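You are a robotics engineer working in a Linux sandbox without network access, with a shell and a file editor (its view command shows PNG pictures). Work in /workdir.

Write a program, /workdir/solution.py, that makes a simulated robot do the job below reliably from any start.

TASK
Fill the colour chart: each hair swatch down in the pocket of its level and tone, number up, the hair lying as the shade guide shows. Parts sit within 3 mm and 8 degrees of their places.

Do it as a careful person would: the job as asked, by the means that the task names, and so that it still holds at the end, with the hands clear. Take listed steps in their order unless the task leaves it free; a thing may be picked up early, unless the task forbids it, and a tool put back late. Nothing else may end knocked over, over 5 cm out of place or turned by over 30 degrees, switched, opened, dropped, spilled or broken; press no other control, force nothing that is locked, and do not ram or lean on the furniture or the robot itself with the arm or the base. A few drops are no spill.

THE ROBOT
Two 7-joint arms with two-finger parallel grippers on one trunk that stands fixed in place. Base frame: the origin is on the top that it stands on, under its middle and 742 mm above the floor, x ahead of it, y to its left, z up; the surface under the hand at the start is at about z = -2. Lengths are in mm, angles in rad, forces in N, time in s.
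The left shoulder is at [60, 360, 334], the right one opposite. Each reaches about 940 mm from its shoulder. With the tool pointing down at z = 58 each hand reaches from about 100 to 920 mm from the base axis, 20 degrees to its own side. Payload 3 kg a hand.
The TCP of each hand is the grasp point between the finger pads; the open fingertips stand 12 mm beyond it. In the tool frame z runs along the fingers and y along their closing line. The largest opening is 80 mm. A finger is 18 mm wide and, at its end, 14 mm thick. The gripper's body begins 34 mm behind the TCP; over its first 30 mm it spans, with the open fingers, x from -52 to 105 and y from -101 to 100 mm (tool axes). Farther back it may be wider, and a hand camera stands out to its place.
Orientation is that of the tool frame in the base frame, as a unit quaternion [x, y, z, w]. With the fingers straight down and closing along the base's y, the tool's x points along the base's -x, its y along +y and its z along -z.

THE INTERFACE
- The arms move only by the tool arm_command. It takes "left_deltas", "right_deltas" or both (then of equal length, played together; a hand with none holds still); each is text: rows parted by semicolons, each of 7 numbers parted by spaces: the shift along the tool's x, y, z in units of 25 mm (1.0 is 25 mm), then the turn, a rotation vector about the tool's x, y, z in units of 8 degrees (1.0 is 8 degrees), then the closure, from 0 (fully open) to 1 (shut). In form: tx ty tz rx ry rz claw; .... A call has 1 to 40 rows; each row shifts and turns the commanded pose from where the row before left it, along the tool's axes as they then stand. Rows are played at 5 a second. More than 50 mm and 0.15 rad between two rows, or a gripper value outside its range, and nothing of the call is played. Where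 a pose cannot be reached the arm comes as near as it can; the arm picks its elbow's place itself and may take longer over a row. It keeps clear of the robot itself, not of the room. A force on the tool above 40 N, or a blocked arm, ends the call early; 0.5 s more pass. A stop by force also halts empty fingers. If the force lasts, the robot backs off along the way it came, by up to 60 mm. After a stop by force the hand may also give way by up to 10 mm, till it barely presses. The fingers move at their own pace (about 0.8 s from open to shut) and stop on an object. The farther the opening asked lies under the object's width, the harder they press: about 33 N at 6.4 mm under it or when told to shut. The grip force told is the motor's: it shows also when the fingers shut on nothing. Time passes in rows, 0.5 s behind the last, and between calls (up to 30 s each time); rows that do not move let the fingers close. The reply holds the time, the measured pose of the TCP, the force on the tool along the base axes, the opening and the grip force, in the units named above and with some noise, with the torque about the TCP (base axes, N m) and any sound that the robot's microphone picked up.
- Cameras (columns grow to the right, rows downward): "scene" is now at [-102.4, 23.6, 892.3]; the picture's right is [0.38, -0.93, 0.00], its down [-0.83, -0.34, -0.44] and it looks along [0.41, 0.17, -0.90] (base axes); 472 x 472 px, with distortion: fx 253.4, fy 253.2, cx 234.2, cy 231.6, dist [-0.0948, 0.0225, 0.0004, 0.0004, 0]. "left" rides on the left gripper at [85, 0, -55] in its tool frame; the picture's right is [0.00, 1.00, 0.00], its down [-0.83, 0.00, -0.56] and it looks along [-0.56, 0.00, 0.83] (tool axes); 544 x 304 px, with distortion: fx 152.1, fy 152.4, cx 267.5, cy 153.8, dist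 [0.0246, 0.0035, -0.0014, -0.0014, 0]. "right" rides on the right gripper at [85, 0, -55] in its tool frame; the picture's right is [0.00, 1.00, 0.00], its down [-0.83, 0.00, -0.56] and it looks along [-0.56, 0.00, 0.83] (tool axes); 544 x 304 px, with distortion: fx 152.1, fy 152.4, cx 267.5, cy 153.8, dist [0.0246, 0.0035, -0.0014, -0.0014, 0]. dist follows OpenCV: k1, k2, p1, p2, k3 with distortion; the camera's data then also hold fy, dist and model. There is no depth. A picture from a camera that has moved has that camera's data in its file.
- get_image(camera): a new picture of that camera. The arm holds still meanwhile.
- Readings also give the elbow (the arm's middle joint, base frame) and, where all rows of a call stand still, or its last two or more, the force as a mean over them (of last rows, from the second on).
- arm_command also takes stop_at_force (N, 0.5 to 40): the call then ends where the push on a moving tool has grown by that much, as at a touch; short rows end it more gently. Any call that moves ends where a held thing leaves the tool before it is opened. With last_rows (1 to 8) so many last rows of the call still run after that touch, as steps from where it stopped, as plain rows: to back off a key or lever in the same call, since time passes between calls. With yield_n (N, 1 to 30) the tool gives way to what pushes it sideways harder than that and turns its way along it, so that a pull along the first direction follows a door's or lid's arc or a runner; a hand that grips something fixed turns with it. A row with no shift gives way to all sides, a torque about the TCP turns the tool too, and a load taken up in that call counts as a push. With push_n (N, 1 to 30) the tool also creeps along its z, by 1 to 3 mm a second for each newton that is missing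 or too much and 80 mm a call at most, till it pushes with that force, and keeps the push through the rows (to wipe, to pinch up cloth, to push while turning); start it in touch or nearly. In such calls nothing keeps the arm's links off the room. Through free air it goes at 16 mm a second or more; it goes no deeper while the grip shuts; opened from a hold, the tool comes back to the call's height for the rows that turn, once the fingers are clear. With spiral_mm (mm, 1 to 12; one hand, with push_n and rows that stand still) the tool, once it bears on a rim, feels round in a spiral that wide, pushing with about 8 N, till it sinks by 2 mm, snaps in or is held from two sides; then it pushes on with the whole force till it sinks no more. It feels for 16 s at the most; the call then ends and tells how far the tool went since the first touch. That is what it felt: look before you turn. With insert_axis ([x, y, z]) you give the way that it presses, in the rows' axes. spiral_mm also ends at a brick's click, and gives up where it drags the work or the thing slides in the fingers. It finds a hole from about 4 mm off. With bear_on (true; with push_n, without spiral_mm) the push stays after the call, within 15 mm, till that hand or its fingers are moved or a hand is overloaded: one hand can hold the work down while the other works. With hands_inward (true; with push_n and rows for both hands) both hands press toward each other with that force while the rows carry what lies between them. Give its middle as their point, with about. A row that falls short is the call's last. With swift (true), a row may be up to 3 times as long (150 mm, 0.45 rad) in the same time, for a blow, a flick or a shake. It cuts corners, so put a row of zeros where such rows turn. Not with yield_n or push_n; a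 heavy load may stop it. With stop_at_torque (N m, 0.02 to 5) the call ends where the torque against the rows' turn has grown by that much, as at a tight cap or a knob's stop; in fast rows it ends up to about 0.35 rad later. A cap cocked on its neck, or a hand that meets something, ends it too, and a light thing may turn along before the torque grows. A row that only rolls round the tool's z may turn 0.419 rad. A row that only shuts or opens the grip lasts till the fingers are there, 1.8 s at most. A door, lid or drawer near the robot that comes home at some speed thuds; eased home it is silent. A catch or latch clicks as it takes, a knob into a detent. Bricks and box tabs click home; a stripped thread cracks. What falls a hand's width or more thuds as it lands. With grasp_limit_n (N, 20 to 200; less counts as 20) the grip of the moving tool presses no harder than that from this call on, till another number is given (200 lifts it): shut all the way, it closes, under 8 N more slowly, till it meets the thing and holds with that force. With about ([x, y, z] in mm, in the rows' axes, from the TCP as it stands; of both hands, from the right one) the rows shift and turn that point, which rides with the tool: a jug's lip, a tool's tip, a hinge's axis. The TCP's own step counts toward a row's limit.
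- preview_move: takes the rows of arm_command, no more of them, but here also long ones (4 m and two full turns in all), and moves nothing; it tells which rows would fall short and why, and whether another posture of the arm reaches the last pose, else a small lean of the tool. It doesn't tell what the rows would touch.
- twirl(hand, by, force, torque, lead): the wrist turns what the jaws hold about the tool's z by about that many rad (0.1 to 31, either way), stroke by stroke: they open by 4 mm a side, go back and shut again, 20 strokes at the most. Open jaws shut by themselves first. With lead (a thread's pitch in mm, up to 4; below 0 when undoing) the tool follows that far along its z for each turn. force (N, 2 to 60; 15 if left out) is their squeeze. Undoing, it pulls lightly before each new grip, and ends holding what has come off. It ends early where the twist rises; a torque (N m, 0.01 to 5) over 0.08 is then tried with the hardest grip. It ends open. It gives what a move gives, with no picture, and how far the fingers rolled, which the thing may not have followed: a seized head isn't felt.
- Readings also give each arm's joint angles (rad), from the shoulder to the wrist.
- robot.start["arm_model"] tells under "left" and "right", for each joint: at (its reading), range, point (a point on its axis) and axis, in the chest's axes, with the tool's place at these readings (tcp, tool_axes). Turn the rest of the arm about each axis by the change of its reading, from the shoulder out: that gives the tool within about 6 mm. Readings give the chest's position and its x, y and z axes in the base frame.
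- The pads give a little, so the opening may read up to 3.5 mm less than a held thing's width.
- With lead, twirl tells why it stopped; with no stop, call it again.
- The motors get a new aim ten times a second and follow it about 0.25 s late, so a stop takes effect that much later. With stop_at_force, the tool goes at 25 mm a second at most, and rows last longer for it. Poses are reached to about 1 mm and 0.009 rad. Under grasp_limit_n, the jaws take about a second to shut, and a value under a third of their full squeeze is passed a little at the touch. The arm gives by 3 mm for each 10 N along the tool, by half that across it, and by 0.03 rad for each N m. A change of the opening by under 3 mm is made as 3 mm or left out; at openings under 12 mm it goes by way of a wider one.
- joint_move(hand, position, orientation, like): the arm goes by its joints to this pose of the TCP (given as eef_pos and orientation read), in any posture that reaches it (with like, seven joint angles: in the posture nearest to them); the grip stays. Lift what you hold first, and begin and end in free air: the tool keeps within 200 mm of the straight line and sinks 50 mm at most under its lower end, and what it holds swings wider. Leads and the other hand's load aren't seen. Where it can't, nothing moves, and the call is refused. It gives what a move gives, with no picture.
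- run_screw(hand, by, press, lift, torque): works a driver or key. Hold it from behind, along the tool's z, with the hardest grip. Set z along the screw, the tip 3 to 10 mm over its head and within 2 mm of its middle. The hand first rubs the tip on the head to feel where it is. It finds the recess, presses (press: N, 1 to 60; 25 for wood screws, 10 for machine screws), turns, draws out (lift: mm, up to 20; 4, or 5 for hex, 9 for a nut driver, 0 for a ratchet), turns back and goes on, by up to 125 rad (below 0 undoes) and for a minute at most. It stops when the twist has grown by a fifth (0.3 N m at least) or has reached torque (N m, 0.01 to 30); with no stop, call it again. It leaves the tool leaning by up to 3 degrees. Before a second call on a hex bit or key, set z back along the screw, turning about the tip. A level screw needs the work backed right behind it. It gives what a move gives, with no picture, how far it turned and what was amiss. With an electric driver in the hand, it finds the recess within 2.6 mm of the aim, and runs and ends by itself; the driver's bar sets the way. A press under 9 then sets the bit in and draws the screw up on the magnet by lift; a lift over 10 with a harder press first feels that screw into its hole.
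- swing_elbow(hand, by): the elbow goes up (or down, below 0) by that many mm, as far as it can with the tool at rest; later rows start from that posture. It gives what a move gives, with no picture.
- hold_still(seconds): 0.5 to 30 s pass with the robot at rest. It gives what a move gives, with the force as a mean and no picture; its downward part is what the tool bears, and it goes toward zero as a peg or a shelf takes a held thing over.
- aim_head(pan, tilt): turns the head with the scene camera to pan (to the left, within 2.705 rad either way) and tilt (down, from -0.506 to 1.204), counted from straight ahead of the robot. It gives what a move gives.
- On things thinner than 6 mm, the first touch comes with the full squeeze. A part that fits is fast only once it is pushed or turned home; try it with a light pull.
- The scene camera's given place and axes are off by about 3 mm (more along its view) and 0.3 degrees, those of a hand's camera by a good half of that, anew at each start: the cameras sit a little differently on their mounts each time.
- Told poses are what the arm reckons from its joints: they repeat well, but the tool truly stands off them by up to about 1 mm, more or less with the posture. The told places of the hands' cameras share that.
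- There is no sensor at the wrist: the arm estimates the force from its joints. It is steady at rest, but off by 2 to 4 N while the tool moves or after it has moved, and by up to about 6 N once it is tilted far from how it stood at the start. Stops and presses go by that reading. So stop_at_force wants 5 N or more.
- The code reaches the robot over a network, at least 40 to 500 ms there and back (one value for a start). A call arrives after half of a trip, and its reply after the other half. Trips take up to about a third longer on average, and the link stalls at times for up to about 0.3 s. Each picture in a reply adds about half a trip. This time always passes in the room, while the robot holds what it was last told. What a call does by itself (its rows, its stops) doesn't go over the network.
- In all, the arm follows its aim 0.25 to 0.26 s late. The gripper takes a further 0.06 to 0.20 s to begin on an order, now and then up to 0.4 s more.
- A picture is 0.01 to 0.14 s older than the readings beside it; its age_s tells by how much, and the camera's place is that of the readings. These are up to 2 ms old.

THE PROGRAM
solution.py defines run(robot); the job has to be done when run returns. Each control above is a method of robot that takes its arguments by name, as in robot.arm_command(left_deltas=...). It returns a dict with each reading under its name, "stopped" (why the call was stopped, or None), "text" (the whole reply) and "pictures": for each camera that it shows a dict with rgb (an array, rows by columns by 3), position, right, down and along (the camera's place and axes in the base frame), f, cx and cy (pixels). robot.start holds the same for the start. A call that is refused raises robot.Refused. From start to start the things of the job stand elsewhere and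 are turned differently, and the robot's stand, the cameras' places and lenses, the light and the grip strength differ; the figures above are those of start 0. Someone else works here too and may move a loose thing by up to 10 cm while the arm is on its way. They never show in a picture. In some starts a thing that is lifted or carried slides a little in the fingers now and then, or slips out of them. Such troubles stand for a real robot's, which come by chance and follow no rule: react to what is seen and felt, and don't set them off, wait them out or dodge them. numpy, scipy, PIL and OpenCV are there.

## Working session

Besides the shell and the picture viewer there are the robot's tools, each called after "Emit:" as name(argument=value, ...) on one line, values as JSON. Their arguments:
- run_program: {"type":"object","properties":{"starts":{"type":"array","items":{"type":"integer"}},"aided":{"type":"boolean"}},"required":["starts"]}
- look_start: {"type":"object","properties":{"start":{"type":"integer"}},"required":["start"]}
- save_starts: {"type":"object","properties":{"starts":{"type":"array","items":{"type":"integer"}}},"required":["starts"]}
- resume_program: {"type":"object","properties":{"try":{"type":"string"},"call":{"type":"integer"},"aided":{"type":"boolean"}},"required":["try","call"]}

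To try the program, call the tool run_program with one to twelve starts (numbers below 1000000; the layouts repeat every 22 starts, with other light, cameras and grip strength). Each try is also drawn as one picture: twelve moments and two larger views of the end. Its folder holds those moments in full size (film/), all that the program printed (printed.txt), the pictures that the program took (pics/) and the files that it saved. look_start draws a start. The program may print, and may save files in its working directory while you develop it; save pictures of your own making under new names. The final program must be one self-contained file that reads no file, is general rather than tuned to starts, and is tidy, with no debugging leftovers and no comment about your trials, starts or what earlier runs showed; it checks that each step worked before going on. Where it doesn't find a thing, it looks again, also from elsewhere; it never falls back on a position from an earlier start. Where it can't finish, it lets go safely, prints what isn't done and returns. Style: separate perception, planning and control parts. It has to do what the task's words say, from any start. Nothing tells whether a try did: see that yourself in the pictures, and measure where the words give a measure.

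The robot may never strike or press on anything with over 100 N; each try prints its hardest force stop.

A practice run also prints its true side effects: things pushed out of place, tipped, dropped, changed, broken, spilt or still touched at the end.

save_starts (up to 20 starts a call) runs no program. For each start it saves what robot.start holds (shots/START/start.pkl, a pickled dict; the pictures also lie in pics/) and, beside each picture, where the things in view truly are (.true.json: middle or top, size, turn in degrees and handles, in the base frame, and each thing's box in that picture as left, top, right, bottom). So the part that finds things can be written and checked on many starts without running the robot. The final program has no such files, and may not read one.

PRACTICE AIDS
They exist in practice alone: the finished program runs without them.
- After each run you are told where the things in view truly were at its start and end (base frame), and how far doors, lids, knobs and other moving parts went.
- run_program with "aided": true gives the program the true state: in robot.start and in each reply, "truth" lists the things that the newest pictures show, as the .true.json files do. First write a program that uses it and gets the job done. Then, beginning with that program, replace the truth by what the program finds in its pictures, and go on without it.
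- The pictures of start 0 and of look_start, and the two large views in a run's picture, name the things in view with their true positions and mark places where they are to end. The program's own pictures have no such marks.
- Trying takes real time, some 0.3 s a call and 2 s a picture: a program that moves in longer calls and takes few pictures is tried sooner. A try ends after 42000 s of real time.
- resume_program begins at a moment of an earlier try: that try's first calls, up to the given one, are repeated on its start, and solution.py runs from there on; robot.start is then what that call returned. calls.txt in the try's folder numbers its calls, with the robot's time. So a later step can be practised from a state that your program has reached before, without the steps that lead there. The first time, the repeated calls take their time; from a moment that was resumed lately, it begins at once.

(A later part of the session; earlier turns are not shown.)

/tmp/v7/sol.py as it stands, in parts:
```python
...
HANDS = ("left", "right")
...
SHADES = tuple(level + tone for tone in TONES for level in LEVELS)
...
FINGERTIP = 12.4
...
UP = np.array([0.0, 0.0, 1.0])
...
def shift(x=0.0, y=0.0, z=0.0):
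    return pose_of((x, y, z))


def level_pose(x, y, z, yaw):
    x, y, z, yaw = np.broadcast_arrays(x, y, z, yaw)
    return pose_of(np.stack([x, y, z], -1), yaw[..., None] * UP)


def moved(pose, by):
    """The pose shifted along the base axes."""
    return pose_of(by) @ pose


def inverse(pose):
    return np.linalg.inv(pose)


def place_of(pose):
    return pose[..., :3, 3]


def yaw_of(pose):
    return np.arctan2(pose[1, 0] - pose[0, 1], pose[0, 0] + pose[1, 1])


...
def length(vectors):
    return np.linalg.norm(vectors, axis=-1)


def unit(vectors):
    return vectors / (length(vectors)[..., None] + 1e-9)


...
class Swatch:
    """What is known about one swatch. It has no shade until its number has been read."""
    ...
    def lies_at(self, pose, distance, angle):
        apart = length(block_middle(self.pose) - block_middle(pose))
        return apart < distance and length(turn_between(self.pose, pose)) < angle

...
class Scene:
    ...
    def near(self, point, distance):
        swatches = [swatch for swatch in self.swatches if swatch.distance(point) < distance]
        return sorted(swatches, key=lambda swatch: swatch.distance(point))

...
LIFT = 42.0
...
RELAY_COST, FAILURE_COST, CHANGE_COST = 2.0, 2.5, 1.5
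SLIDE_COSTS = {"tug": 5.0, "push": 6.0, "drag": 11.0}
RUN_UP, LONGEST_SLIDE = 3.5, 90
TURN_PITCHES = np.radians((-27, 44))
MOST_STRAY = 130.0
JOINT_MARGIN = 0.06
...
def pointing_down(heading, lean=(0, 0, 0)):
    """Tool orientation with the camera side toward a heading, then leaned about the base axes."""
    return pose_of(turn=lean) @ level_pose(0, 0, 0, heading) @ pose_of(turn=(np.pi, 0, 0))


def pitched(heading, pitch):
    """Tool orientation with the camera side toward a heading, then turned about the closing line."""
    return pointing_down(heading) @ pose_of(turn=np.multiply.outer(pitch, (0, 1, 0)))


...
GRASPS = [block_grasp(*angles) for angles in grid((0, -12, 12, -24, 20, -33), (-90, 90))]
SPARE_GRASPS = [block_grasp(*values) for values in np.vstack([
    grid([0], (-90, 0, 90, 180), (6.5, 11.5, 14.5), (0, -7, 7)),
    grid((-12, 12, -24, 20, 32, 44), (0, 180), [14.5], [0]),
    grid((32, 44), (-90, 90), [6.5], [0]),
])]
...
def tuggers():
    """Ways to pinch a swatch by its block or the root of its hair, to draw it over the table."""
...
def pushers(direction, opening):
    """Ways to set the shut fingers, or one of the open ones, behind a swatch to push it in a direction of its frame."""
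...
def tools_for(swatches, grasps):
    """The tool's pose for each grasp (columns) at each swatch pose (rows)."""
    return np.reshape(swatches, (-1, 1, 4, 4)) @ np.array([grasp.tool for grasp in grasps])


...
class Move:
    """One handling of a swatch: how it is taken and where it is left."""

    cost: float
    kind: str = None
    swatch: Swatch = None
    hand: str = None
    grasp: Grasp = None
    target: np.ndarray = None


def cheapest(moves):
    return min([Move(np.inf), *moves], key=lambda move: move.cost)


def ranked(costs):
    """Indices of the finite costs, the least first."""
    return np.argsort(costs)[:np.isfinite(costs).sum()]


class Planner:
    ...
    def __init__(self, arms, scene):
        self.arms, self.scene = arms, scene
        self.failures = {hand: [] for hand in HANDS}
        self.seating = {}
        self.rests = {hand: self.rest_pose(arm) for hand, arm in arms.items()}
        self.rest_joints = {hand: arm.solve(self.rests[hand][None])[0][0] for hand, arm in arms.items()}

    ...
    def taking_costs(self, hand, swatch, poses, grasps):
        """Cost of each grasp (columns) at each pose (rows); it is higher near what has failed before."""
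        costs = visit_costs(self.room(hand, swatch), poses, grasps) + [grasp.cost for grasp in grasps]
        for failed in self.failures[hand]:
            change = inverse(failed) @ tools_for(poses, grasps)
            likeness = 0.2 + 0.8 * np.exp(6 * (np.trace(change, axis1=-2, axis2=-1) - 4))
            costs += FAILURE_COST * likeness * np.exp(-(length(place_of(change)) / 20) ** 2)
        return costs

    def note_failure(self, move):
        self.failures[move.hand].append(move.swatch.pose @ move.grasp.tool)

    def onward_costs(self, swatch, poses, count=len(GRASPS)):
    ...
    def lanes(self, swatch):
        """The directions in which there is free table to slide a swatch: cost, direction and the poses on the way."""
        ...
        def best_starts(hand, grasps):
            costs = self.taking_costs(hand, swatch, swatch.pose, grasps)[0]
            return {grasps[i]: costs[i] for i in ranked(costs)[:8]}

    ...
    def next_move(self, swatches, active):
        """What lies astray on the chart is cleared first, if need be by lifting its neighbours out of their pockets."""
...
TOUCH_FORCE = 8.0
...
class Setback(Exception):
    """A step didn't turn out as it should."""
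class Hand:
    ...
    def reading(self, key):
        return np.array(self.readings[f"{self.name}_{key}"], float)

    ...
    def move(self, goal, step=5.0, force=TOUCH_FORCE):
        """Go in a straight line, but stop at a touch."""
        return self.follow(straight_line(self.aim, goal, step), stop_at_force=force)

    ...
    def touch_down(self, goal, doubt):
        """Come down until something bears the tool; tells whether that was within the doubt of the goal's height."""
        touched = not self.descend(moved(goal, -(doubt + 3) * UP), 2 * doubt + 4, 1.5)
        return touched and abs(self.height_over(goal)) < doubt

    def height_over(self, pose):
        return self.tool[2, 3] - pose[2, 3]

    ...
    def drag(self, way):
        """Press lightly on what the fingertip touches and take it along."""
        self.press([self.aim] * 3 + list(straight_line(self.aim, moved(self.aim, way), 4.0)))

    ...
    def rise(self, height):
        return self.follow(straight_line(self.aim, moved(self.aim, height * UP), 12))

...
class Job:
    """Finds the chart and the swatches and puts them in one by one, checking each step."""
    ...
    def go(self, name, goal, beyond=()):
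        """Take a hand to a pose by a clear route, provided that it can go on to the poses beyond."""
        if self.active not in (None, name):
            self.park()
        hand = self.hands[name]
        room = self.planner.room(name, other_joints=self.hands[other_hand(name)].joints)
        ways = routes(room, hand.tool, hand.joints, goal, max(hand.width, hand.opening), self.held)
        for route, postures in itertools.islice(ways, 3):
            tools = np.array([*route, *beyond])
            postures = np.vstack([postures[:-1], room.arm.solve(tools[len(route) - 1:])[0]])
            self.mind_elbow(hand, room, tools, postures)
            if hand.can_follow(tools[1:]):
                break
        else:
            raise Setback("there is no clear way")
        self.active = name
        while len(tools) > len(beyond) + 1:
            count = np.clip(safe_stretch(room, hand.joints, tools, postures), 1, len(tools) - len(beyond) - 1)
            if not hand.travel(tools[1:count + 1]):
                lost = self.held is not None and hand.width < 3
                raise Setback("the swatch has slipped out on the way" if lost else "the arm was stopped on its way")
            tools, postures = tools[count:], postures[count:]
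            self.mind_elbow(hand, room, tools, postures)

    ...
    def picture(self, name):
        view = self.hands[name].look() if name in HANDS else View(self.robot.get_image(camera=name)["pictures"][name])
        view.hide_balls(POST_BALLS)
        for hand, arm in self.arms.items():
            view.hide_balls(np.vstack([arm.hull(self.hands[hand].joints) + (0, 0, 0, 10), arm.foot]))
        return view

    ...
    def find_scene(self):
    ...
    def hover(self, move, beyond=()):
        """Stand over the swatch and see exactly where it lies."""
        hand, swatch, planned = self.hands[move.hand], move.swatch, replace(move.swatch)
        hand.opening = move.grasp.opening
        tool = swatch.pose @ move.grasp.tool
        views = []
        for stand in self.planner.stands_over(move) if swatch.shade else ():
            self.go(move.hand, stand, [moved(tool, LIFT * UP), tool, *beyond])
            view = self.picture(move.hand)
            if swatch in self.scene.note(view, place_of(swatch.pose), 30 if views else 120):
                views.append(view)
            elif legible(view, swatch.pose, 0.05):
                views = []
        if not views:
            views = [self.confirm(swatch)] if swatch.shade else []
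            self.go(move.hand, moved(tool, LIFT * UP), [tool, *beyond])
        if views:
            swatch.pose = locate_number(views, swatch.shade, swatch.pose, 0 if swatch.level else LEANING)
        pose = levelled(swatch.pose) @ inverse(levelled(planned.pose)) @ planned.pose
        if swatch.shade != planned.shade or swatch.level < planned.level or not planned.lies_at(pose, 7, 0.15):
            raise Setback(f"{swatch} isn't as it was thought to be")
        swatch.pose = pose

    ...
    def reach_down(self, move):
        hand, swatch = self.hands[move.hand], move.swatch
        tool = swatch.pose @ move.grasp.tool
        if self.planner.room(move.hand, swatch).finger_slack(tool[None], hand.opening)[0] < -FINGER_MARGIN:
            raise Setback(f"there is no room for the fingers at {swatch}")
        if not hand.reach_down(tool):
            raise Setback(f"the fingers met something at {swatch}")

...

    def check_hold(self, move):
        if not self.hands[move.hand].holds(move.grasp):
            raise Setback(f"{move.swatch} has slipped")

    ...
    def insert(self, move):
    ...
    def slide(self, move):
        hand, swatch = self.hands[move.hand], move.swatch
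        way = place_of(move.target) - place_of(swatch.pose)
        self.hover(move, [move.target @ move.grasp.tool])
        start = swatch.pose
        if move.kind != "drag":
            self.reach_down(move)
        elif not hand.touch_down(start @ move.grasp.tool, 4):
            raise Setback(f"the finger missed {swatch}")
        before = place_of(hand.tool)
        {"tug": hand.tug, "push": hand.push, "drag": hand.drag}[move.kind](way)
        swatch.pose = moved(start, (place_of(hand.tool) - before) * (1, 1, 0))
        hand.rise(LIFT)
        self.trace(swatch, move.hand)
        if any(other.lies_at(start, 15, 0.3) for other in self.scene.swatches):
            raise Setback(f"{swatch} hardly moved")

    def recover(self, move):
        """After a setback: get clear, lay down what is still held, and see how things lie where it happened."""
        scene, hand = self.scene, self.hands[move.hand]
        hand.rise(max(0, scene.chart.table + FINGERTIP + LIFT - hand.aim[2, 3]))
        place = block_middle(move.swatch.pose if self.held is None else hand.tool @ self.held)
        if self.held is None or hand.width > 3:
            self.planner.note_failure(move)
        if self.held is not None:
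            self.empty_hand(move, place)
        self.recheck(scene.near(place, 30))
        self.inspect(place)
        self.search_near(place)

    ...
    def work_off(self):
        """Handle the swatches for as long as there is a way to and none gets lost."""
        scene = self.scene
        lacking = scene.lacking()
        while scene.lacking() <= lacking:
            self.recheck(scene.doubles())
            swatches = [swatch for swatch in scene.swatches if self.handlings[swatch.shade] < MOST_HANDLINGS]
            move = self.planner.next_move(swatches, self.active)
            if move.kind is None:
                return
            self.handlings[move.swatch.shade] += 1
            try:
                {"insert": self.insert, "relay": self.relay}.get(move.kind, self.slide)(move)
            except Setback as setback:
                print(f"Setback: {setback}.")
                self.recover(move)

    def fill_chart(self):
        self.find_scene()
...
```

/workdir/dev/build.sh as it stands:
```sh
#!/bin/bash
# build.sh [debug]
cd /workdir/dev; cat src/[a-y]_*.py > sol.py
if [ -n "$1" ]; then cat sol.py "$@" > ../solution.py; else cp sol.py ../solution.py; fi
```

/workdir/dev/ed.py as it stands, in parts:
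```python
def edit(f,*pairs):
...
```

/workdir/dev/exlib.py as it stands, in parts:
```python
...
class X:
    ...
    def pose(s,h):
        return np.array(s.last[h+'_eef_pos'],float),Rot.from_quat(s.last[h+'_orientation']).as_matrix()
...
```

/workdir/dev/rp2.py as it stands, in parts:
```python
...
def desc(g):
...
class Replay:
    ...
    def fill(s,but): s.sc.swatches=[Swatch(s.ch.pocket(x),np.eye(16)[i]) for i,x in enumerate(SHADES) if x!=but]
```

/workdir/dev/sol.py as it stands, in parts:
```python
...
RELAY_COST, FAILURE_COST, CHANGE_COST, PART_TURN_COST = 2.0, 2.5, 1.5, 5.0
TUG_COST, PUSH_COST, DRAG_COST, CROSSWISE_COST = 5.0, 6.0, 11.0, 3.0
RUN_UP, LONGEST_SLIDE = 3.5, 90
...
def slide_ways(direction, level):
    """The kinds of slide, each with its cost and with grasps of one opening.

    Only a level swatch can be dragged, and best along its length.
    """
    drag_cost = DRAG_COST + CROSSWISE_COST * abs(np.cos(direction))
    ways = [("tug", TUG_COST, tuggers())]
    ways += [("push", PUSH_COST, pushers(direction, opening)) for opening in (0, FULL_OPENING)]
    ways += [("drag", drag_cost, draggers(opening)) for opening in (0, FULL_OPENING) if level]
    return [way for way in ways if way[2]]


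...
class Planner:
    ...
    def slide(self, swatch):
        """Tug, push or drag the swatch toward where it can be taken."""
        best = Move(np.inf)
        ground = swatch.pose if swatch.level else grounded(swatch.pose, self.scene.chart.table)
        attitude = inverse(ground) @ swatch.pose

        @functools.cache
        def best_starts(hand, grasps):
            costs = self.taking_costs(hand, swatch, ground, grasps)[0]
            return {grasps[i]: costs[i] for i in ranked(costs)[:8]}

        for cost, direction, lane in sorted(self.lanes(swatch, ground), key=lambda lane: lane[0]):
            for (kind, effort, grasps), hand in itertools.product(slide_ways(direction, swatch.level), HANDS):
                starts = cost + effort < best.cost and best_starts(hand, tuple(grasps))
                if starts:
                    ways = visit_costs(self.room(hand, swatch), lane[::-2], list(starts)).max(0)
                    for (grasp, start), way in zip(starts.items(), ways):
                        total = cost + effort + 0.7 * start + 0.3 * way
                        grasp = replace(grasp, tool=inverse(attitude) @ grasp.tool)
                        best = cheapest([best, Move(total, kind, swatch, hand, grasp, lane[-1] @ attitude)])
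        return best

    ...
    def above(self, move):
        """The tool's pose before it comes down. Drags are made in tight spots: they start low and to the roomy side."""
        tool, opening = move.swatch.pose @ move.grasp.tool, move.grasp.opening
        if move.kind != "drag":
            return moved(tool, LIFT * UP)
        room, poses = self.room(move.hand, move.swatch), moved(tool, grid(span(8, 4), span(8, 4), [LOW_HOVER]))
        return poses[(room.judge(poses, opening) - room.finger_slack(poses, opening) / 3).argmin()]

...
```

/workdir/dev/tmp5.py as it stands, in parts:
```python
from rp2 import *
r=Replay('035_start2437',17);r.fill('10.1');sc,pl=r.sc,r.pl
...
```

View /workdir/tmp/m.png

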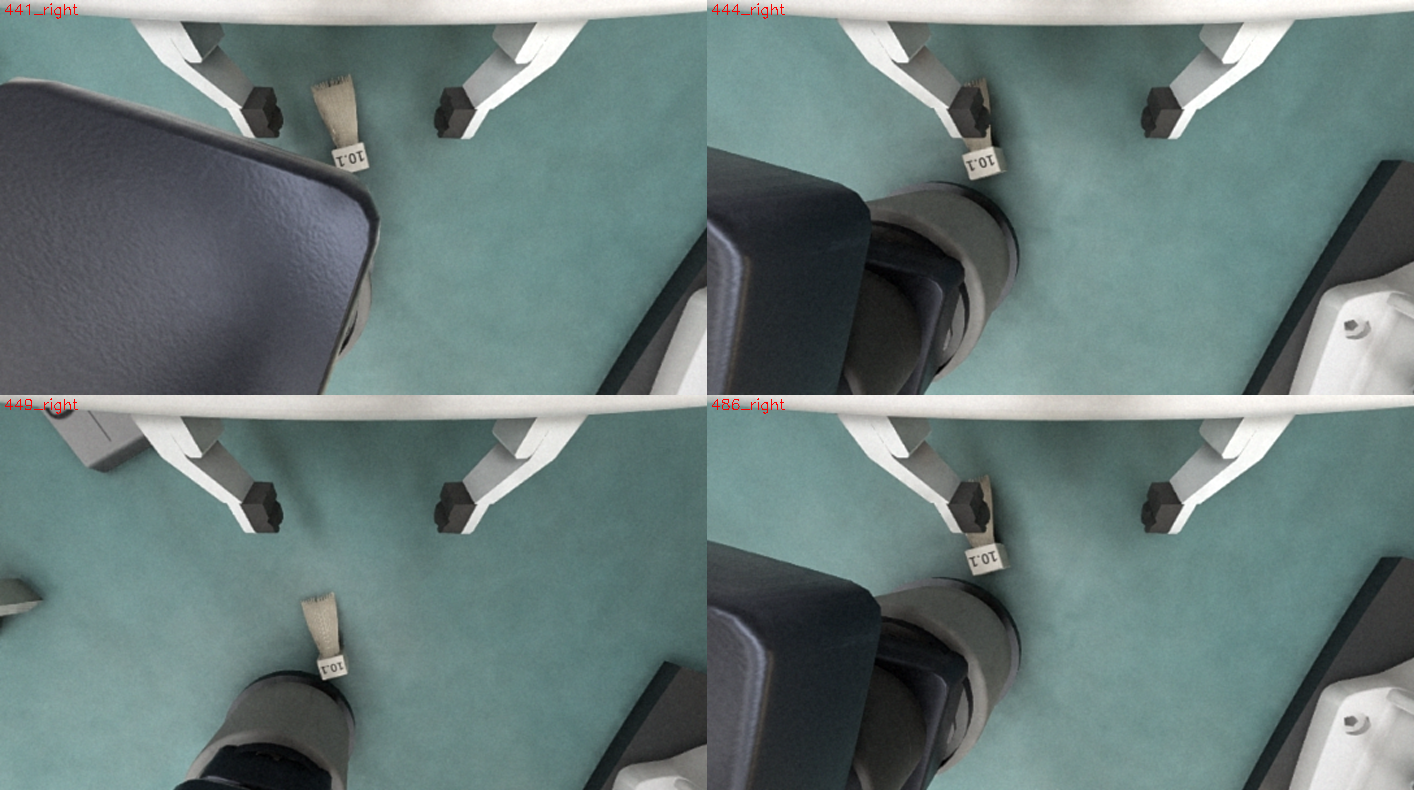

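```bash
cd /workdir/dev; cat > tmp6.py <<'EOF'
from rp2 import *
r=Replay('043_start2530',0);r.fill('10.1');sc,pl=r.sc,r.pl
w=Swatch(level_pose(91,-3,sc.chart.table,np.radians(122))@shift(0,20),np.eye(16)[SHADES.index('10.1')]);sc.swatches.append(w)
print(place_of(w.pose))
for c,d,l in sorted(pl.lanes(w,w.pose),key=lambda l:l[0]): print('lane %.1f'%c,round(np.degrees(d)),len(l))
for h in HANDS:
    G=tuggers();c=pl.taking_costs(h,w,w.pose,G)[0]
    print(h,'tugs',[(desc(G[i]),c[i].round(1)) for i in ranked(c)[:6]])
    G=GRASPS+SPARE_GRASPS;c=pl.taking_costs(h,w,w.pose,G)[0]
    print(h,'grasps',[(desc(G[i]),c[i].round(1)) for i in ranked(c)[:6]])
    for d in np.arange(24)*np.pi/12:
        for op in (0,80):
            G=pushers(d,op)
            if G:
                c=pl.taking_costs(h,w,w.pose,G)[0]
                if np.isfinite(c).any(): print(h,'push',round(np.degrees(d)),[(desc(G[i]),c[i].round(1)) for i in ranked(c)[:2]])
for k in range(16):
    m=pl.next_move([w],'right');print(k,m.kind,m.hand,'%.1f'%m.cost,desc(m.grasp),(place_of(m.target)-place_of(w.pose)).round());pl.note_failure(m)
EOF
OMP_NUM_THREADS=1 python tmp6.py
```

```text
[ 74.04 -13.6   -5.97]
lane 2.2 210 9
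lane 2.2 270 9
lane 2.3 255 9
lane 2.3 240 9
lane 2.5 195 9
lane 2.5 225 9
lane 2.9 285 9
lane 3.1 180 9
lane 4.1 300 9
lane 6.6 315 9
lane 7.8 165 9
lane 12.7 150 9
lane 15.4 135 3
left tugs [('h-90 p-26 op40 t0 at[  0. -25.  18.]', np.float64(16.5)), ('h-110 p-26 op40 t0 at[ -1. -18.  18.]', np.float64(16.9)), ('h-90 p-26 op40 t0 at[  0. -19.  18.]', np.float64(16.9)), ('h-110 p-26 op40 t0 at[ -1. -24.  18.]', np.float64(17.1)), ('h90 p44 op40 t0 at[ -0. -27.  18.]', np.float64(17.5)), ('h90 p45 op40 t0 at[ -0. -35.  18.]', np.float64(17.9))]
left grasps []
left push 0 [('h-115 p-26 op0 t0 at[-31. -12.  19.]', np.float64(7.6)), ('h90 p35 op0 t0 at[-28. -13.  19.]', np.float64(15.3))]
left push 0 [('h65 p35 op80 t0 at[-69.   6.  19.]', np.float64(2.8)), ('h65 p45 op80 t0 at[-69.   6.  19.]', np.float64(4.3))]
left push 15 [('h-100 p-26 op0 t0 at[-28. -20.  19.]', np.float64(7.8)), ('h80 p45 op0 t0 at[-30. -22.  19.]', np.float64(8.9))]
left push 15 [('h80 p45 op80 t0 at[-69. -12.  19.]', np.float64(4.4)), ('h-100 p-26 op80 t0 at[-69. -11.  19.]', np.float64(7.4))]
left push 30 [('h95 p35 op0 t0 at[-30. -31.  19.]', np.float64(7.5)), ('h-85 p-26 op0 t0 at[-30. -30.  19.]', np.float64(7.9))]
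left push 30 [('h95 p35 op80 t0 at[-69. -31.  19.]', np.float64(7.9)), ('h-85 p-26 op80 t0 at[-69. -30.  19.]', np.float64(8.2))]
left push 45 [('h110 p45 op0 t0 at[-30. -46.  19.]', np.float64(4.1)), ('h110 p35 op0 t0 at[-31. -45.  19.]', np.float64(7.5))]
left push 45 [('h-20 p35 op80 t0 at[-45. -79.  19.]', np.float64(2.9)), ('h-20 p45 op80 t0 at[-44. -76.  19.]', np.float64(3.7))]
left push 135 [('h-135 p-26 op0 t0 at[ 30. -44.  19.]', np.float64(15.4)), ('h-110 p-26 op0 t0 at[ 31. -44.  19.]', np.float64(16.0))]
left push 135 [('h-110 p-26 op80 t0 at[ 68. -54.  19.]', np.float64(3.5)), ('h45 p45 op80 t0 at[ 58. -74.  19.]', np.float64(3.7))]
left push 150 [('h-120 p-26 op0 t0 at[ 30. -30.  19.]', np.float64(15.6)), ('h-95 p-26 op0 t0 at[ 30. -30.  19.]', np.float64(24.5))]
left push 150 [('h60 p35 op80 t0 at[ 64. -51.  19.]', np.float64(3.0)), ('h60 p45 op80 t0 at[ 64. -52.  19.]', np.float64(3.8))]
left push 165 [('h-105 p-26 op0 t0 at[ 30. -21.  19.]', np.float64(24.9))]
left push 165 [('h50 p35 op80 t0 at[ 59. -49.  19.]', np.float64(7.8)), ('h75 p45 op80 t0 at[ 68. -33.  19.]', np.float64(9.0))]
left push 300 [('h-150 p-26 op0 t0 at[-22.  22.  19.]', np.float64(24.8))]
left push 300 [('h30 p45 op80 t0 at[-43.  56.  19.]', np.float64(8.0)), ('h-175 p-26 op80 t0 at[-14. -29.  19.]', np.float64(8.5))]
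left push 315 [('h70 p45 op0 t0 at[-31.  16.  19.]', np.float64(16.0)), ('h70 p35 op0 t0 at[-30.  15.  19.]', np.float64(16.7))]
left push 315 [('h45 p45 op80 t0 at[-58.  42.  19.]', np.float64(3.7)), ('h20 p45 op80 t0 at[-45.  57.  19.]', np.float64(4.0))]
left push 330 [('h-120 p-26 op0 t0 at[-31.   5.  19.]', np.float64(15.5)), ('h-145 p-26 op0 t0 at[-31.   5.  19.]', np.float64(15.7))]
left push 330 [('h60 p35 op80 t0 at[-68.  25.  19.]', np.float64(2.3)), ('h60 p45 op80 t0 at[-68.  24.  19.]', np.float64(3.8))]
left push 345 [('h-105 p-26 op0 t0 at[-30.  -5.  19.]', np.float64(15.7)), ('h-130 p-26 op0 t0 at[-32.  -4.  19.]', np.float64(15.8))]
left push 345 [('h50 p35 op80 t0 at[-64.  24.  19.]', np.float64(2.6)), ('h-130 p-26 op80 t0 at[-62.  24.  19.]', np.float64(2.9))]
right tugs [('h110 p45 op40 t0 at[  2. -35.  18.]', np.float64(9.6)), ('h-90 p-26 op40 t0 at[  0. -25.  18.]', np.float64(16.6)), ('h-110 p-26 op40 t0 at[ -1. -18.  18.]', np.float64(16.7)), ('h-110 p-26 op40 t0 at[ -1. -24.  18.]', np.float64(16.8)), ('h90 p44 op40 t0 at[ -0. -27.  18.]', np.float64(17.0)), ('h90 p45 op40 t0 at[ -0. -35.  18.]', np.float64(17.4))]
right grasps []
right push 0 [('h-115 p-26 op0 t0 at[-31. -12.  19.]', np.float64(7.5)), ('h90 p35 op0 t0 at[-28. -13.  19.]', np.float64(14.9))]
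right push 0 [('h65 p35 op80 t0 at[-69.   6.  19.]', np.float64(2.8)), ('h65 p45 op80 t0 at[-69.   6.  19.]', np.float64(4.1))]
right push 15 [('h-100 p-26 op0 t0 at[-28. -20.  19.]', np.float64(7.4)), ('h80 p45 op0 t0 at[-30. -22.  19.]', np.float64(8.5))]
right push 15 [('h80 p45 op80 t0 at[-69. -12.  19.]', np.float64(4.0)), ('h-100 p-26 op80 t0 at[-69. -11.  19.]', np.float64(7.4))]
right push 30 [('h95 p35 op0 t0 at[-30. -31.  19.]', np.float64(6.9)), ('h-85 p-26 op0 t0 at[-30. -30.  19.]', np.float64(7.4))]
right push 30 [('h95 p35 op80 t0 at[-69. -31.  19.]', np.float64(7.4)), ('h95 p45 op80 t0 at[-70. -32.  19.]', np.float64(7.7))]
right push 45 [('h110 p45 op0 t0 at[-30. -46.  19.]', np.float64(3.3)), ('h110 p35 op0 t0 at[-31. -45.  19.]', np.float64(6.8))]
right push 45 [('h110 p35 op80 t0 at[-68. -54.  19.]', np.float64(7.3)), ('h110 p45 op80 t0 at[-67. -55.  19.]', np.float64(7.6))]
right push 135 [('h-135 p-26 op0 t0 at[ 30. -44.  19.]', np.float64(15.6)), ('h-110 p-26 op0 t0 at[ 31. -44.  19.]', np.float64(15.8))]
right push 135 [('h-110 p-26 op80 t0 at[ 68. -54.  19.]', np.float64(2.9)), ('h70 p35 op80 t0 at[ 68. -54.  19.]', np.float64(3.4))]
right push 150 [('h-120 p-26 op0 t0 at[ 30. -30.  19.]', np.float64(15.6)), ('h-95 p-26 op0 t0 at[ 30. -30.  19.]', np.float64(24.4))]
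right push 150 [('h60 p35 op80 t0 at[ 64. -51.  19.]', np.float64(2.8)), ('h60 p45 op80 t0 at[ 64. -52.  19.]', np.float64(3.8))]
right push 165 [('h-105 p-26 op0 t0 at[ 30. -21.  19.]', np.float64(24.8))]
right push 165 [('h50 p35 op80 t0 at[ 59. -49.  19.]', np.float64(7.7)), ('h75 p45 op80 t0 at[ 68. -33.  19.]', np.float64(8.3))]
right push 300 [('h-150 p-26 op0 t0 at[-22.  22.  19.]', np.float64(24.9))]
right push 300 [('h30 p45 op80 t0 at[-43.  56.  19.]', np.float64(9.2)), ('h-175 p-26 op80 t0 at[-14. -29.  19.]', np.float64(10.2))]
right push 315 [('h70 p45 op0 t0 at[-31.  16.  19.]', np.float64(15.8)), ('h70 p35 op0 t0 at[-30.  15.  19.]', np.float64(16.6))]
right push 315 [('h45 p45 op80 t0 at[-58.  42.  19.]', np.float64(4.2)), ('h20 p45 op80 t0 at[-45.  57.  19.]', np.float64(5.1))]
right push 330 [('h-120 p-26 op0 t0 at[-31.   5.  19.]', np.float64(15.5)), ('h85 p45 op0 t0 at[-34.   5.  19.]', np.float64(15.7))]
right push 330 [('h60 p35 op80 t0 at[-68.  25.  19.]', np.float64(2.7)), ('h60 p45 op80 t0 at[-68.  24.  19.]', np.float64(3.8))]
right push 345 [('h-105 p-26 op0 t0 at[-30.  -5.  19.]', np.float64(15.7)), ('h-130 p-26 op0 t0 at[-32.  -4.  19.]', np.float64(16.0))]
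right push 345 [('h50 p35 op80 t0 at[-64.  24.  19.]', np.float64(3.2)), ('h-130 p-26 op80 t0 at[-62.  24.  19.]', np.float64(3.5))]
0 tug right 15.8 h110 p45 op40 t0 at[  2. -35.  18.] [ 79. -42.   0.]
1 drag right 16.0 h75 p44 op80 t0 at[-45. -14.  27.] [76. 48.  0.]
2 drag left 16.1 h60 p44 op80 t0 at[-41.  -3.  27.] [76. 48.  0.]
3 drag left 16.3 h30 p44 op80 t0 at[ 21. -65.  27.] [76. 48.  0.]
4 drag left 16.6 h75 p52 op0 t0 at[ -1. -23.  28.] [76. 48.  0.]
5 drag right 16.6 h75 p52 op0 t0 at[ -1. -23.  28.] [76. 48.  0.]
6 drag right 16.6 h45 p44 op80 t0 at[ 31. -58.  27.] [76. 48.  0.]
7 drag left 16.7 h30 p52 op80 t0 at[-27.  19.  28.] [76. 48.  0.]
8 drag right 17.0 h45 p52 op80 t0 at[-36.  11.  28.] [76. 48.  0.]
9 drag left 17.2 h90 p52 op80 t0 at[-46. -23.  28.] [76. 48.  0.]
10 drag left 17.3 h45 p44 op80 t0 at[ 31. -58.  27.] [76. 48.  0.]
11 drag right 17.3 h75 p44 op80 t0 at[ 44. -38.  27.] [76. 48.  0.]
12 drag right 17.5 h90 p52 op80 t0 at[-46. -23.  28.] [76. 48.  0.]
13 drag left 17.6 h75 p44 op80 t0 at[ 44. -38.  27.] [76. 48.  0.]
14 drag right 17.7 h30 p44 op80 t0 at[ 21. -65.  27.] [76. 48.  0.]
15 drag left 17.7 h15 p52 op80 t0 at[-16.  24.  28.] [76. 48.  0.]
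```

```bash
cd /workdir/dev
cat > ex15.py <<'EOF'
def _fc(s):
    s.find_scene();sc,pl=s.scene,s.planner;z=sc.chart.table;s.active='right';hand=s.hands['right'];hand.opening=80;OUT=[]
    def see(near):
        s.go('right',moved(pointing_down(np.pi),(max(near[0],100)+130,near[1],z+150)));s.picture('right')
        return min([level_pose(*t['centre'][:2],z,np.radians(t['yaw']))@shift(0,20) for t in DBG['truth'] if t['name']=='hair swatch' and t['centre'][2]<z+13],key=lambda p:length(place_of(p)-near))
    P0=see(np.array([90,0,0.]));w=Swatch(P0,np.eye(16)[3]-1);sc.swatches.append(w);Z={-19:13,-24:12,-29:10.5}
    def trial(y,d,h,p,low,push=8):
        global TOUCH_FORCE
        P0=w.pose;g=moved(pitched(*np.radians((h,p))),(0,y,Z[y]))@shift(9,-46,-FINGERTIP);t=P0@g;way=P0[:3,:3]@(30*np.array([np.cos(np.radians(d)),np.sin(np.radians(d)),0]))
        s.go('right',moved(t,(8,-8,16) if low else 42*UP),[t])
        ok=hand.touch_down(t,4);e=(place_of(hand.tool)-place_of(t))@P0[:3,:3];f0=hand.reading('ft_force')
        if ok: TOUCH_FORCE=push;hand.drag(way);TOUCH_FORCE=8
        f=hand.reading('ft_force');zz=hand.height_over(t);hand.rise(LIFT);w.pose=see(place_of(P0));r=inverse(P0)@w.pose;went=(place_of(w.pose)-place_of(P0))@way/30
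        OUT.append('R %d %d h%d p%d L%d N%d ok%d e%s f%s z%.0f went %.0f t%.0f'%(y,d,h,p,low,push,ok,e.round(1),f.round(),zz,went,np.degrees(yaw_of(r))));return went
    for v in [(-24,-90,75,44,1),(-24,-90,75,44,0),(-19,-90,75,44,1),(-19,-90,75,44,0),(-19,-105,75,44,0),(-24,-105,75,44,0),(-24,-90,75,44,0,14),(-24,-90,75,44,0,5),(-24,-90,75,52,0),(-19,-90,75,52,0),(-24,-90,90,44,0),(-24,-90,60,44,0)]:
        try:
            if trial(*v)>15 and w.pose[0,3]>105: trial(-19,90,75,44,0)
        except Setback as e: OUT.append('S %s %s'%(v,e))
    print('\n'.join(OUT))
Job.fill_chart=_fc
Job.undone=lambda s:[]
EOF
python mkres.py 043_start2530 0 10.1; ./build.sh dbg.py res.py ex15.py
```

```text
{'left': array([ 0.29,  0.95, -0.17]), 'right': array([-0.13, -0.57,  0.91])} [360.5  121.71  -5.1 ]
```

Emit:
resume_program(try="043_start2530", call=391, aided=true)

```text
start 2530: the program ran to its end; ended at 840 s after 109 calls; force stops 0; side effects: none; picture: runs/044_start2530/film.png
truly, at the start (base frame, mm): hair swatch middle [267.0, -138.0, 2.0], turned 44.0 degrees; hair swatch middle [124.0, -99.0, 2.0], turned 20.0 degrees; hair swatch middle [272.0, 408.0, 2.0], turned 174.0 degrees; hair swatch middle [93.0, -4.0, 2.0], turned 123.0 degrees; hair swatch middle [387.0, 387.0, 2.0], turned -3.0 degrees; hair swatch middle [194.0, -82.0, 2.0], turned 23.0 degrees; hair swatch middle [39.0, 228.0, 2.0], turned -128.0 degrees; hair swatch middle [485.0, 420.0, 2.0], turned -104.0 degrees; hair swatch middle [556.0, 247.0, 2.0], turned 142.0 degrees; hair swatch middle [458.0, 334.0, 2.0], turned 101.0 degrees; hair swatch middle [252.0, -45.0, 2.0], turned -148.0 degrees; hair swatch middle [630.0, 447.0, 2.0], turned -116.0 degrees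; hair swatch middle [128.0, 118.0, 2.0], turned -27.0 degrees; hair swatch middle [396.0, 577.0, 2.0], turned 150.0 degrees; hair swatch middle [184.0, 31.0, 2.0], turned -117.0 degrees; hair swatch middle [697.0, 194.0, 2.0], turned 155.0 degrees
truly, at the end (base frame, mm): hair swatch middle [469.0, 113.0, 12.0], turned -134.0 degrees; hair swatch middle [438.0, 81.0, 12.0], turned -134.0 degrees; hair swatch middle [405.0, 47.0, 12.0], turned -134.0 degrees; hair swatch middle [99.0, -4.0, 2.0], turned 126.0 degrees; hair swatch middle [420.0, 162.0, 12.0], turned -134.0 degrees; hair swatch middle [388.0, 129.0, 12.0], turned -134.0 degrees; hair swatch middle [39.0, 228.0, 2.0], turned -128.0 degrees; hair swatch middle [323.0, 63.0, 12.0], turned -134.0 degrees; hair swatch middle [370.0, 209.0, 12.0], turned -134.0 degrees; hair swatch middle [338.0, 176.0, 12.0], turned -134.0 degrees; hair swatch middle [306.0, 144.0, 12.0], turned -134.0 degrees; hair swatch middle [274.0, 110.0, 12.0], turned -134.0 degrees; hair swatch middle [320.0, 258.0, 12.0], turned -134.0 degrees; hair swatch middle [288.0, 225.0, 12.0], turned -134.0 degrees; hair swatch middle [256.0, 191.0, 12.0], turned -134.0 degrees; hair swatch middle [225.0, 159.0, 12.0], turned -134.0 degrees
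 16 (right hand): the force on the tool changed by as much as was asked; the commanded pose now lies on the row's li [112.6, -47.0, 19.0] [0.2, -0.4, 3.5] 80.0
 761.7    STOP #63 stopped in row 17 (right hand): the force on the tool changed by as much as was asked; the commanded pose now lies on the row's li [119.6, -44.3, 18.8] [0.5, 1.7, 3.9] 80.0
 775.4    STOP #71 stopped in row 17 (right hand): the force on the tool changed by as much as was asked; the commanded pose now lies on the row's li [122.2, -42.7, 17.8] [0.7, -0.9, 4.7] 80.0
 789.6    STOP #79 stopped in row 16 (right hand): the force on the tool changed by as much as was asked; the commanded pose now lies on the row's li [117.8, -45.9, 19.8] [-0.4, -2.1, 3.1] 80.0
 803.4    STOP #87 stopped in row 16 (right hand): the force on the tool changed by as much as was asked; the commanded pose now lies on the row's li [129.5, -38.2, 18.3] [0.4, -3.0, 1.1] 80.0
 817.0    STOP #95 stopped in row 16 (right hand): the force on the tool changed by as much as was asked; the commanded pose now lies on the row's li [109.3, -47.0, 19.4] [-0.7, -0.4, 3.4] 80.0
R -24 -90 h75 p44 L1 N8 ok1 e[ 0.8 -0.3 -3.6] f[ 2. -1.  4.] z-10 went 0 t0
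R -24 -90 h75 p44 L0 N8 ok1 e[ 0.2 -0.2 -3.6] f[-1. -1.  1.] z-11 went -1 t0
R -19 -90 h75 p44 L1 N8 ok1 e[ 0.1 -0.3 -2.8] f[-0. -1.  0.] z-9 went 0 t0
R -19 -90 h75 p44 L0 N8 ok1 e[-0.2 -0.2 -2.4] f[-1. -1.  1.] z-9 went 0 t0
R -19 -105 h75 p44 L0 N8 ok1 e[ 0.3 -0.7 -2.9] f[-1. -1.  0.] z-9 went 0 t0
R -24 -105 h75 p44 L0 N8 ok1 e[ 0.5 -0.6 -3.4] f[-1. -2.  2.] z-10 went -0 t0
R -24 -90 h75 p44 L0 N14 ok1 e[-0.1  0.1 -3.1] f[-0. -1.  6.] z-12 went 6 t2
R -24 -90 h75 p44 L0 N5 ok1 e[ 0.2  0.4 -3.3] f[-1. -1.  5.] z-7 went 0 t-0
R -24 -90 h75 p52 L0 N8 ok1 e[ 0.5 -0.6 -3.8] f[-0. -1.  1.] z-10 went -1 t-0
R -19 -90 h75 p52 L0 N8 ok1 e[-0.2 -1.  -2.8] f[ 2. -1.  3.] z-9 went 0 t-0
R -24 -90 h90 p44 L0 N8 ok1 e[-0.1 -0.  -3.8] f[-2. -2.  3.] z-11 went 1 t1
R -24 -90 h60 p44 L0 N8 ok1 e[ 0.1 -0.2 -2.7] f[-1. -2.  4.] z-9 went 0 t0
 827.6    posture right [229.8 -16.1 145.7] -0.836 -> -0.497 -0.56 
 829.3    posture right [229.8 -16.1 145.7] -0.497 -> -0.246 -0.28 
 830.6    posture right [229.8 -16.1 145.7] -0.246 -> -0.005 0.0 
 834.9    posture right [ 343.9 -258.7  444. ] -0.342 -> -0.157 -0.17 
 836.2    posture right [ 343.9 -258.7  444. ] -0.157 -> -0.002 -0.0 
 838.4    posture right [ 364.2 -299.   494.2] -0.086 -> 0.0 -0.0 
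All swatches are in their pockets.
cpu 5 pics 13
```

```bash
cd /workdir/dev; grep -n "def lies_at" -A8 src/b_perception.py; grep -n "note_failure\|failures" *.py | grep -v "^sol.py" | cut -c1-160; cat > /tmp/e2.py <<'EOF'
import sys; sys.path.insert(0,'/workdir/dev')
from ed import edit
edit('c',
'''TUG_COST, PUSH_COST, DRAG_COST, CROSSWISE_COST = 5.0, 6.0, 11.0, 3.0''', '''TUG_COST, PUSH_COST, DRAG_COST, SKID_COST = 5.0, 6.0, 11.0, 3.0''',
'''    Only a level swatch can be dragged, and best along its length.
    """
    drag_cost = DRAG_COST + CROSSWISE_COST * abs(np.cos(direction))
''', '''    Only a level swatch can be dragged, best with its block ahead, so that the finger can't skid off.
    """
    drag_cost = DRAG_COST + SKID_COST * (1 - np.sin(direction))
''',
'''    target: np.ndarray = None
''', '''    target: np.ndarray = None

    @property
    def tool(self):
        return self.swatch.pose @ self.grasp.tool

    @property
    def way(self):
        return place_of(self.target) - place_of(self.swatch.pose)
''',
'''        self.failures = {hand: [] for hand in HANDS}
''', '''        self.tried, self.failures = [], []
''',
'''        for failed in self.failures[hand]:
            change = inverse(failed) @ tools_for(poses, grasps)
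''', '''        for failed in [move.tool for move in self.failures if move.hand == hand]:
            change = inverse(failed) @ tools_for(poses, grasps)
''',
'''    def note_failure(self, move):
        self.failures[move.hand].append(move.swatch.pose @ move.grasp.tool)
''', '''    def repeat_cost(self, swatch, kind, way):
        """Cost of the slides of this kind that have left the swatch where it was, above all those that went this way."""
        vain = [move for move in self.tried if move.kind == kind and move.swatch.lies_at(swatch.pose, *UNMOVED)]
        return sum(FAILURE_COST * (1 + 0.5 * unit(way) @ unit(move.way)) for move in vain)
''',
'''RUN_UP, LONGEST_SLIDE = 3.5, 90
''', '''RUN_UP, LONGEST_SLIDE = 3.5, 90
UNMOVED = (15.0, 0.3)
''',
'''                starts = cost + effort < best.cost and best_starts(hand, tuple(grasps))
''', '''                least = cost + effort + self.repeat_cost(swatch, kind, place_of(lane[-1]) - place_of(ground))
                starts = least < best.cost and best_starts(hand, tuple(grasps))
''',
'''total = cost + effort + 0.7''', '''total = least + 0.7''',
'''        tool, opening = move.swatch.pose @ move.grasp.tool, move.grasp.opening
''', '''        tool, opening = move.tool, move.grasp.opening
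''')
edit('e',
'''        tool = swatch.pose @ move.grasp.tool
        above, views = self.planner.above(move), []
''', '''        tool, above, views = move.tool, self.planner.above(move), []
''',
'''        hand, swatch = self.hands[move.hand], move.swatch
        tool = swatch.pose @ move.grasp.tool
''', '''        hand, swatch, tool = self.hands[move.hand], move.swatch, move.tool
''',
'''        hand, swatch = self.hands[move.hand], move.swatch
        way = place_of(move.target) - place_of(swatch.pose)
''', '''        hand, swatch, way = self.hands[move.hand], move.swatch, move.way
''',
'''hand.touch_down(start @ move.grasp.tool, 4)''', '''hand.touch_down(move.tool, 5)''',
'''other.lies_at(start, 15, 0.3)''', '''other.lies_at(start, *UNMOVED)''',
'''        if self.held is None or hand.width > 3:
            self.planner.note_failure(move)
''', '',
'''            self.handlings[move.swatch.shade] += 1
''', '''            self.handlings[move.swatch.shade] += 1
            planned = replace(move, swatch=replace(move.swatch))
            self.planner.tried.append(planned)
''',
'''                print(f"Setback: {setback}.")
''', '''                print(f"Setback: {setback}.")
                if not self.slipped():
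                    self.planner.failures.append(planned)
''',
'''                lost = self.held is not None and hand.width < 3
                raise Setback("the swatch has slipped out on the way" if lost else "the arm was stopped on its way")
''', '''                raise Setback("the swatch has slipped out" if self.slipped() else "the arm was stopped on its way")
''',
'''    def check_hold(self, move):
''', '''    def slipped(self):
        return self.held is not None and self.hands[self.active].width < 3

    def check_hold(self, move):
''')
EOF
python /tmp/e2.py; ./build.sh; python lint.py; sed -i 's/pl.note_failure(m)/pl.failures.append(m);pl.tried.append(m)/; /^for h in HANDS:/,/if np.isfinite(c).any/d; /^for c,d,l/d' tmp6.py; OMP_NUM_THREADS=1 python tmp6.py
```

```text
619:    def lies_at(self, pose, distance, angle):
620-        apart = length(block_middle(self.pose) - block_middle(pose))
621-        return apart < distance and length(turn_between(self.pose, pose)) < angle
622-
623-    def distance(self, point):
624-        """How far a point is from the swatch's middle line, seen from above."""
625-        return length(transform(self.pose, grid([0], range(-40, 1, 5), [8]))[:, :2] - point[:2]).min()
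626-
627-
t_cover.py:22:        if r is None: log.append('NOROUTE');pl.note_failure(m);continue
t_edge.py:22:        if r is None: log.append('NOROUTE');pl.note_failure(m);continue
tmp5.py:9:    print(m.kind,m.hand,'%.1f'%m.cost,desc(m.grasp),(place_of(m.target)-place_of(w.pose)).round(),room.body_slack(T,room.arm.solve(T)[0]),'%.1fs'%(tim
tmp6.py:18:    m=pl.next_move([w],'right');print(k,m.kind,m.hand,'%.1f'%m.cost,desc(m.grasp),(place_of(m.target)-place_of(w.pose)).round());pl.note_failure(m)
unused def run
long lines 1 of 2302
[ 74.04 -13.6   -5.97]
0 tug right 15.8 h110 p45 op40 t0 at[  2. -35.  18.] [ 79. -42.   0.]
1 drag left 19.8 h30 p44 op80 t0 at[ 21. -65.  27.] [ 48. -76.   0.]
2 tug right 21.1 h110 p45 op40 t0 at[  2. -35.  18.] [86. 26.  0.]
3 push left 22.3 h45 p45 op80 t0 at[-58.  42.  19.] [20. 88.  0.]
4 drag right 23.6 h75 p44 op80 t0 at[-45. -14.  27.] [ 48. -76.   0.]
5 push left 25.7 h45 p45 op80 t0 at[ 58. -74.  19.] [ -7. -29.   0.]
6 tug right 26.4 h110 p45 op40 t0 at[  2. -35.  18.] [ 79. -42.   0.]
7 drag left 27.1 h60 p44 op80 t0 at[-41.  -3.  27.] [61. 66.  0.]
8 push right 27.7 h70 p45 op80 t0 at[-68.  25.  19.] [20. 88.  0.]
9 drag right 29.9 h30 p44 op80 t0 at[ 21. -65.  27.] [ 48. -76.   0.]
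10 push right 30.9 h45 p45 op80 t0 at[ 58. -74.  19.] [ -7. -29.   0.]
11 tug left 31.6 h-90 p-26 op40 t0 at[ -0. -25.  18.] [ 79. -42.   0.]
12 push right 33.0 h45 p45 op80 t0 at[-58.  42.  19.] [20. 88.  0.]
13 drag left 33.6 h30 p52 op80 t0 at[-27.  19.  28.] [42. 79.  0.]
14 tug right 35.1 h110 p45 op40 t0 at[  2. -35.  18.] [86. 26.  0.]
15 drag right 35.9 h75 p52 op80 t0 at[ 43. -35.  28.] [ 48. -76.   0.]
```

```bash
cd /workdir/dev; python - <<'EOF'
from ed import edit
edit('c','"""Cost of the slides of this kind that have left the swatch where it was, above all those that went this way."""','"""Cost of the slides of this kind that have left the swatch where it was; those along this way count most."""')
EOF
sed -i 's/pl.note_failure(m)/pl.failures.append(replace(m,swatch=replace(m.swatch)))/' t_cover.py t_edge.py tmp5.py; ./build.sh; python lint.py; python mkres.py 043_start2530 0 10.1,8.3; ./build.sh dbg.py res.py
```

```text
unused def run
long lines 0 of 2302
{'left': array([ 0.29,  0.95, -0.17]), 'right': array([-0.13, -0.57,  0.91])} [360.5  121.71  -5.1 ]
```

Emit:
resume_program(try="043_start2530", call=391)

```text
start 2530: the program ran to its end; ended at 2260 s after 710 calls; force stops 0; side effects: none; picture: runs/045_start2530/film.png
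truly, at the start (base frame, mm): hair swatch middle [267.0, -138.0, 2.0], turned 44.0 degrees; hair swatch middle [124.0, -99.0, 2.0], turned 20.0 degrees; hair swatch middle [272.0, 408.0, 2.0], turned 174.0 degrees; hair swatch middle [93.0, -4.0, 2.0], turned 123.0 degrees; hair swatch middle [387.0, 387.0, 2.0], turned -3.0 degrees; hair swatch middle [194.0, -82.0, 2.0], turned 23.0 degrees; hair swatch middle [39.0, 228.0, 2.0], turned -128.0 degrees; hair swatch middle [485.0, 420.0, 2.0], turned -104.0 degrees; hair swatch middle [556.0, 247.0, 2.0], turned 142.0 degrees; hair swatch middle [458.0, 334.0, 2.0], turned 101.0 degrees; hair swatch middle [252.0, -45.0, 2.0], turned -148.0 degrees; hair swatch middle [630.0, 447.0, 2.0], turned -116.0 degrees; hair swatch middle [128.0, 118.0, 2.0], turned -27.0 degrees; hair swatch middle [396.0, 577.0, 2.0], turned 150.0 degrees; hair swatch middle [184.0, 31.0, 2.0], turned -117.0 degrees; hair swatch middle [697.0, 194.0, 2.0], turned 155.0 degrees
truly, at the end (base frame, mm): hair swatch middle [469.0, 113.0, 12.0], turned -134.0 degrees; hair swatch middle [438.0, 81.0, 12.0], turned -134.0 degrees; hair swatch middle [405.0, 47.0, 12.0], turned -134.0 degrees; hair swatch middle [373.0, 14.0, 12.0], turned -134.0 degrees; hair swatch middle [420.0, 162.0, 12.0], turned -134.0 degrees; hair swatch middle [388.0, 129.0, 12.0], turned -134.0 degrees; hair swatch middle [-175.0, 26.0, 2.0], turned -135.0 degrees; hair swatch middle [323.0, 63.0, 12.0], turned -134.0 degrees; hair swatch middle [370.0, 209.0, 12.0], turned -134.0 degrees; hair swatch middle [338.0, 176.0, 12.0], turned -134.0 degrees; hair swatch middle [306.0, 144.0, 12.0], turned -134.0 degrees; hair swatch middle [274.0, 110.0, 12.0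], turned -134.0 degrees; hair swatch middle [320.0, 258.0, 12.0], turned -134.0 degrees; hair swatch middle [288.0, 225.0, 12.0], turned -134.0 degrees; hair swatch middle [256.0, 191.0, 12.0], turned -134.0 degrees; hair swatch middle [225.0, 159.0, 12.0], turned -134.0 degrees
 0.024 -0.0 
2113.1    read 8.3(0.98/2.0/3.5) 0.9s
2113.1 #654 look [484. 100.  13.] 0 
2129.1    posture left [-137.3  300.6  407.3] 0.33 -> 0.223 0.21 
2130.2    posture left [-137.3  300.6  407.3] 0.223 -> 0.154 0.09 
2133.4    posture left [ 38.7 346.5 523.4] 0.019 -> 0.016 0.01 
2135.3    posture left [ 59.8 352.4 539.6] -0.01 -> -0.005 -0.01 
2136.7    posture left [ 59.8 352.4 539.6] -0.005 -> -0.003 -0.0 
2138.6    posture left [ 82.5 357.9 553.9] -0.049 -> -0.045 -0.04 
2140.0    posture left [ 82.5 357.9 553.9] -0.045 -> -0.04 -0.03 
2141.2    posture left [ 82.5 357.9 553.9] -0.04 -> -0.033 -0.02 
2142.4    posture left [ 82.5 357.9 553.9] -0.033 -> -0.024 -0.02 
2143.7    posture left [ 82.5 357.9 553.9] -0.024 -> -0.014 -0.01 
2144.9    posture left [ 82.5 357.9 553.9] -0.014 -> -0.003 -0.0 
2153.6    read 6.1(0.99/2.3/4.5) 4.1(0.99/2.0/7.3) 1.4s
2153.6 #674 look [419.  34.  13.] 0 
2157.0    read 6.1(0.98/1.5/1.9) 8.1(0.99/2.0/3.7) 4.1(0.98/1.1/1.6) 6.3(0.99/1.9/3.7) 4.3(0.98/1.4/3.2) 10.1(0.99/2.3/5.9) 2.0s
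2157.0 #677 look [337.  49.  13.] 0 
2161.1    read 8.1(0.97/1.1/0.5) 6.3(0.97/1.1/0.6) 10.1(0.98/1.3/1.4) 6.4(0.99/1.5/1.8) 8.4(0.99/1.9/3.7) 10.3(0.98/2.0/4.3) 4.4(0.99/1.1/2.3) 2.1s
2161.1 #680 look [288.  97.  13.] 0 
2165.1    read 6.4(0.97/1.1/0.7) 8.4(0.98/1.5/1.7) 10.3(0.98/1.3/1.3) 4.4(0.97/0.9/1.0) 6.6(0.98/1.5/1.6) 8.6(0.99/1.9/3.4) 10.4(0.99/2.0/5.3) 4.6(0.98/1.1/2.0) 2.2s
2165.1 #683 look [239. 145.  13.] 0 
2169.9    read 8.4(0.97/1.1/0.6) 6.6(0.97/1.2/0.6) 8.6(0.98/1.5/1.6) 10.4(0.98/1.3/1.7) 4.6(0.97/0.9/1.0) 10.6(0.99/2.0/4.7) 1.8s
2169.9 #686 look [-160.   12.    3.] 0 
2204.3    posture right [ 363.6 -298.6  494.7] -0.105 -> -0.002 -0.0 
2217.9    posture left [123.8 248.5 436.7] 0.136 -> 0.063 0.07 
2219.1    posture left [123.8 248.5 436.7] 0.063 -> 0.003 -0.0 
2221.4    posture left [ 64.8 226.9 409.6] 0.143 -> 0.082 0.07 
2222.5    posture left [ 64.8 226.9 409.6] 0.082 -> 0.016 -0.0 
2229.6    read 8.3(0.98/2.0/3.5) 0.9s
2229.6    posture left [-191.3   71.3   75.9] 0.389 -> 0.267 0.2 
2238.8    posture left [-191.3   71.3   75.9] 0.267 -> 0.094 0.0 
2248.4    posture left [ 85.3 262.9 461.2] -0.073 -> 0.0 0.0 
2251.1    posture left [145.  283.8 509.9] -0.106 -> -0.045 -0.05 
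2252.3    posture left [145.  283.8 509.9] -0.045 -> -0.012 0.0 
2256.0    posture left [321.2 362.6 534.5] -0.251 -> -0.141 -0.13 
2257.2    posture left [321.2 362.6 534.5] -0.141 -> -0.003 -0.0 
Not in their pockets: 8.3.
cpu 696 pics 112
```

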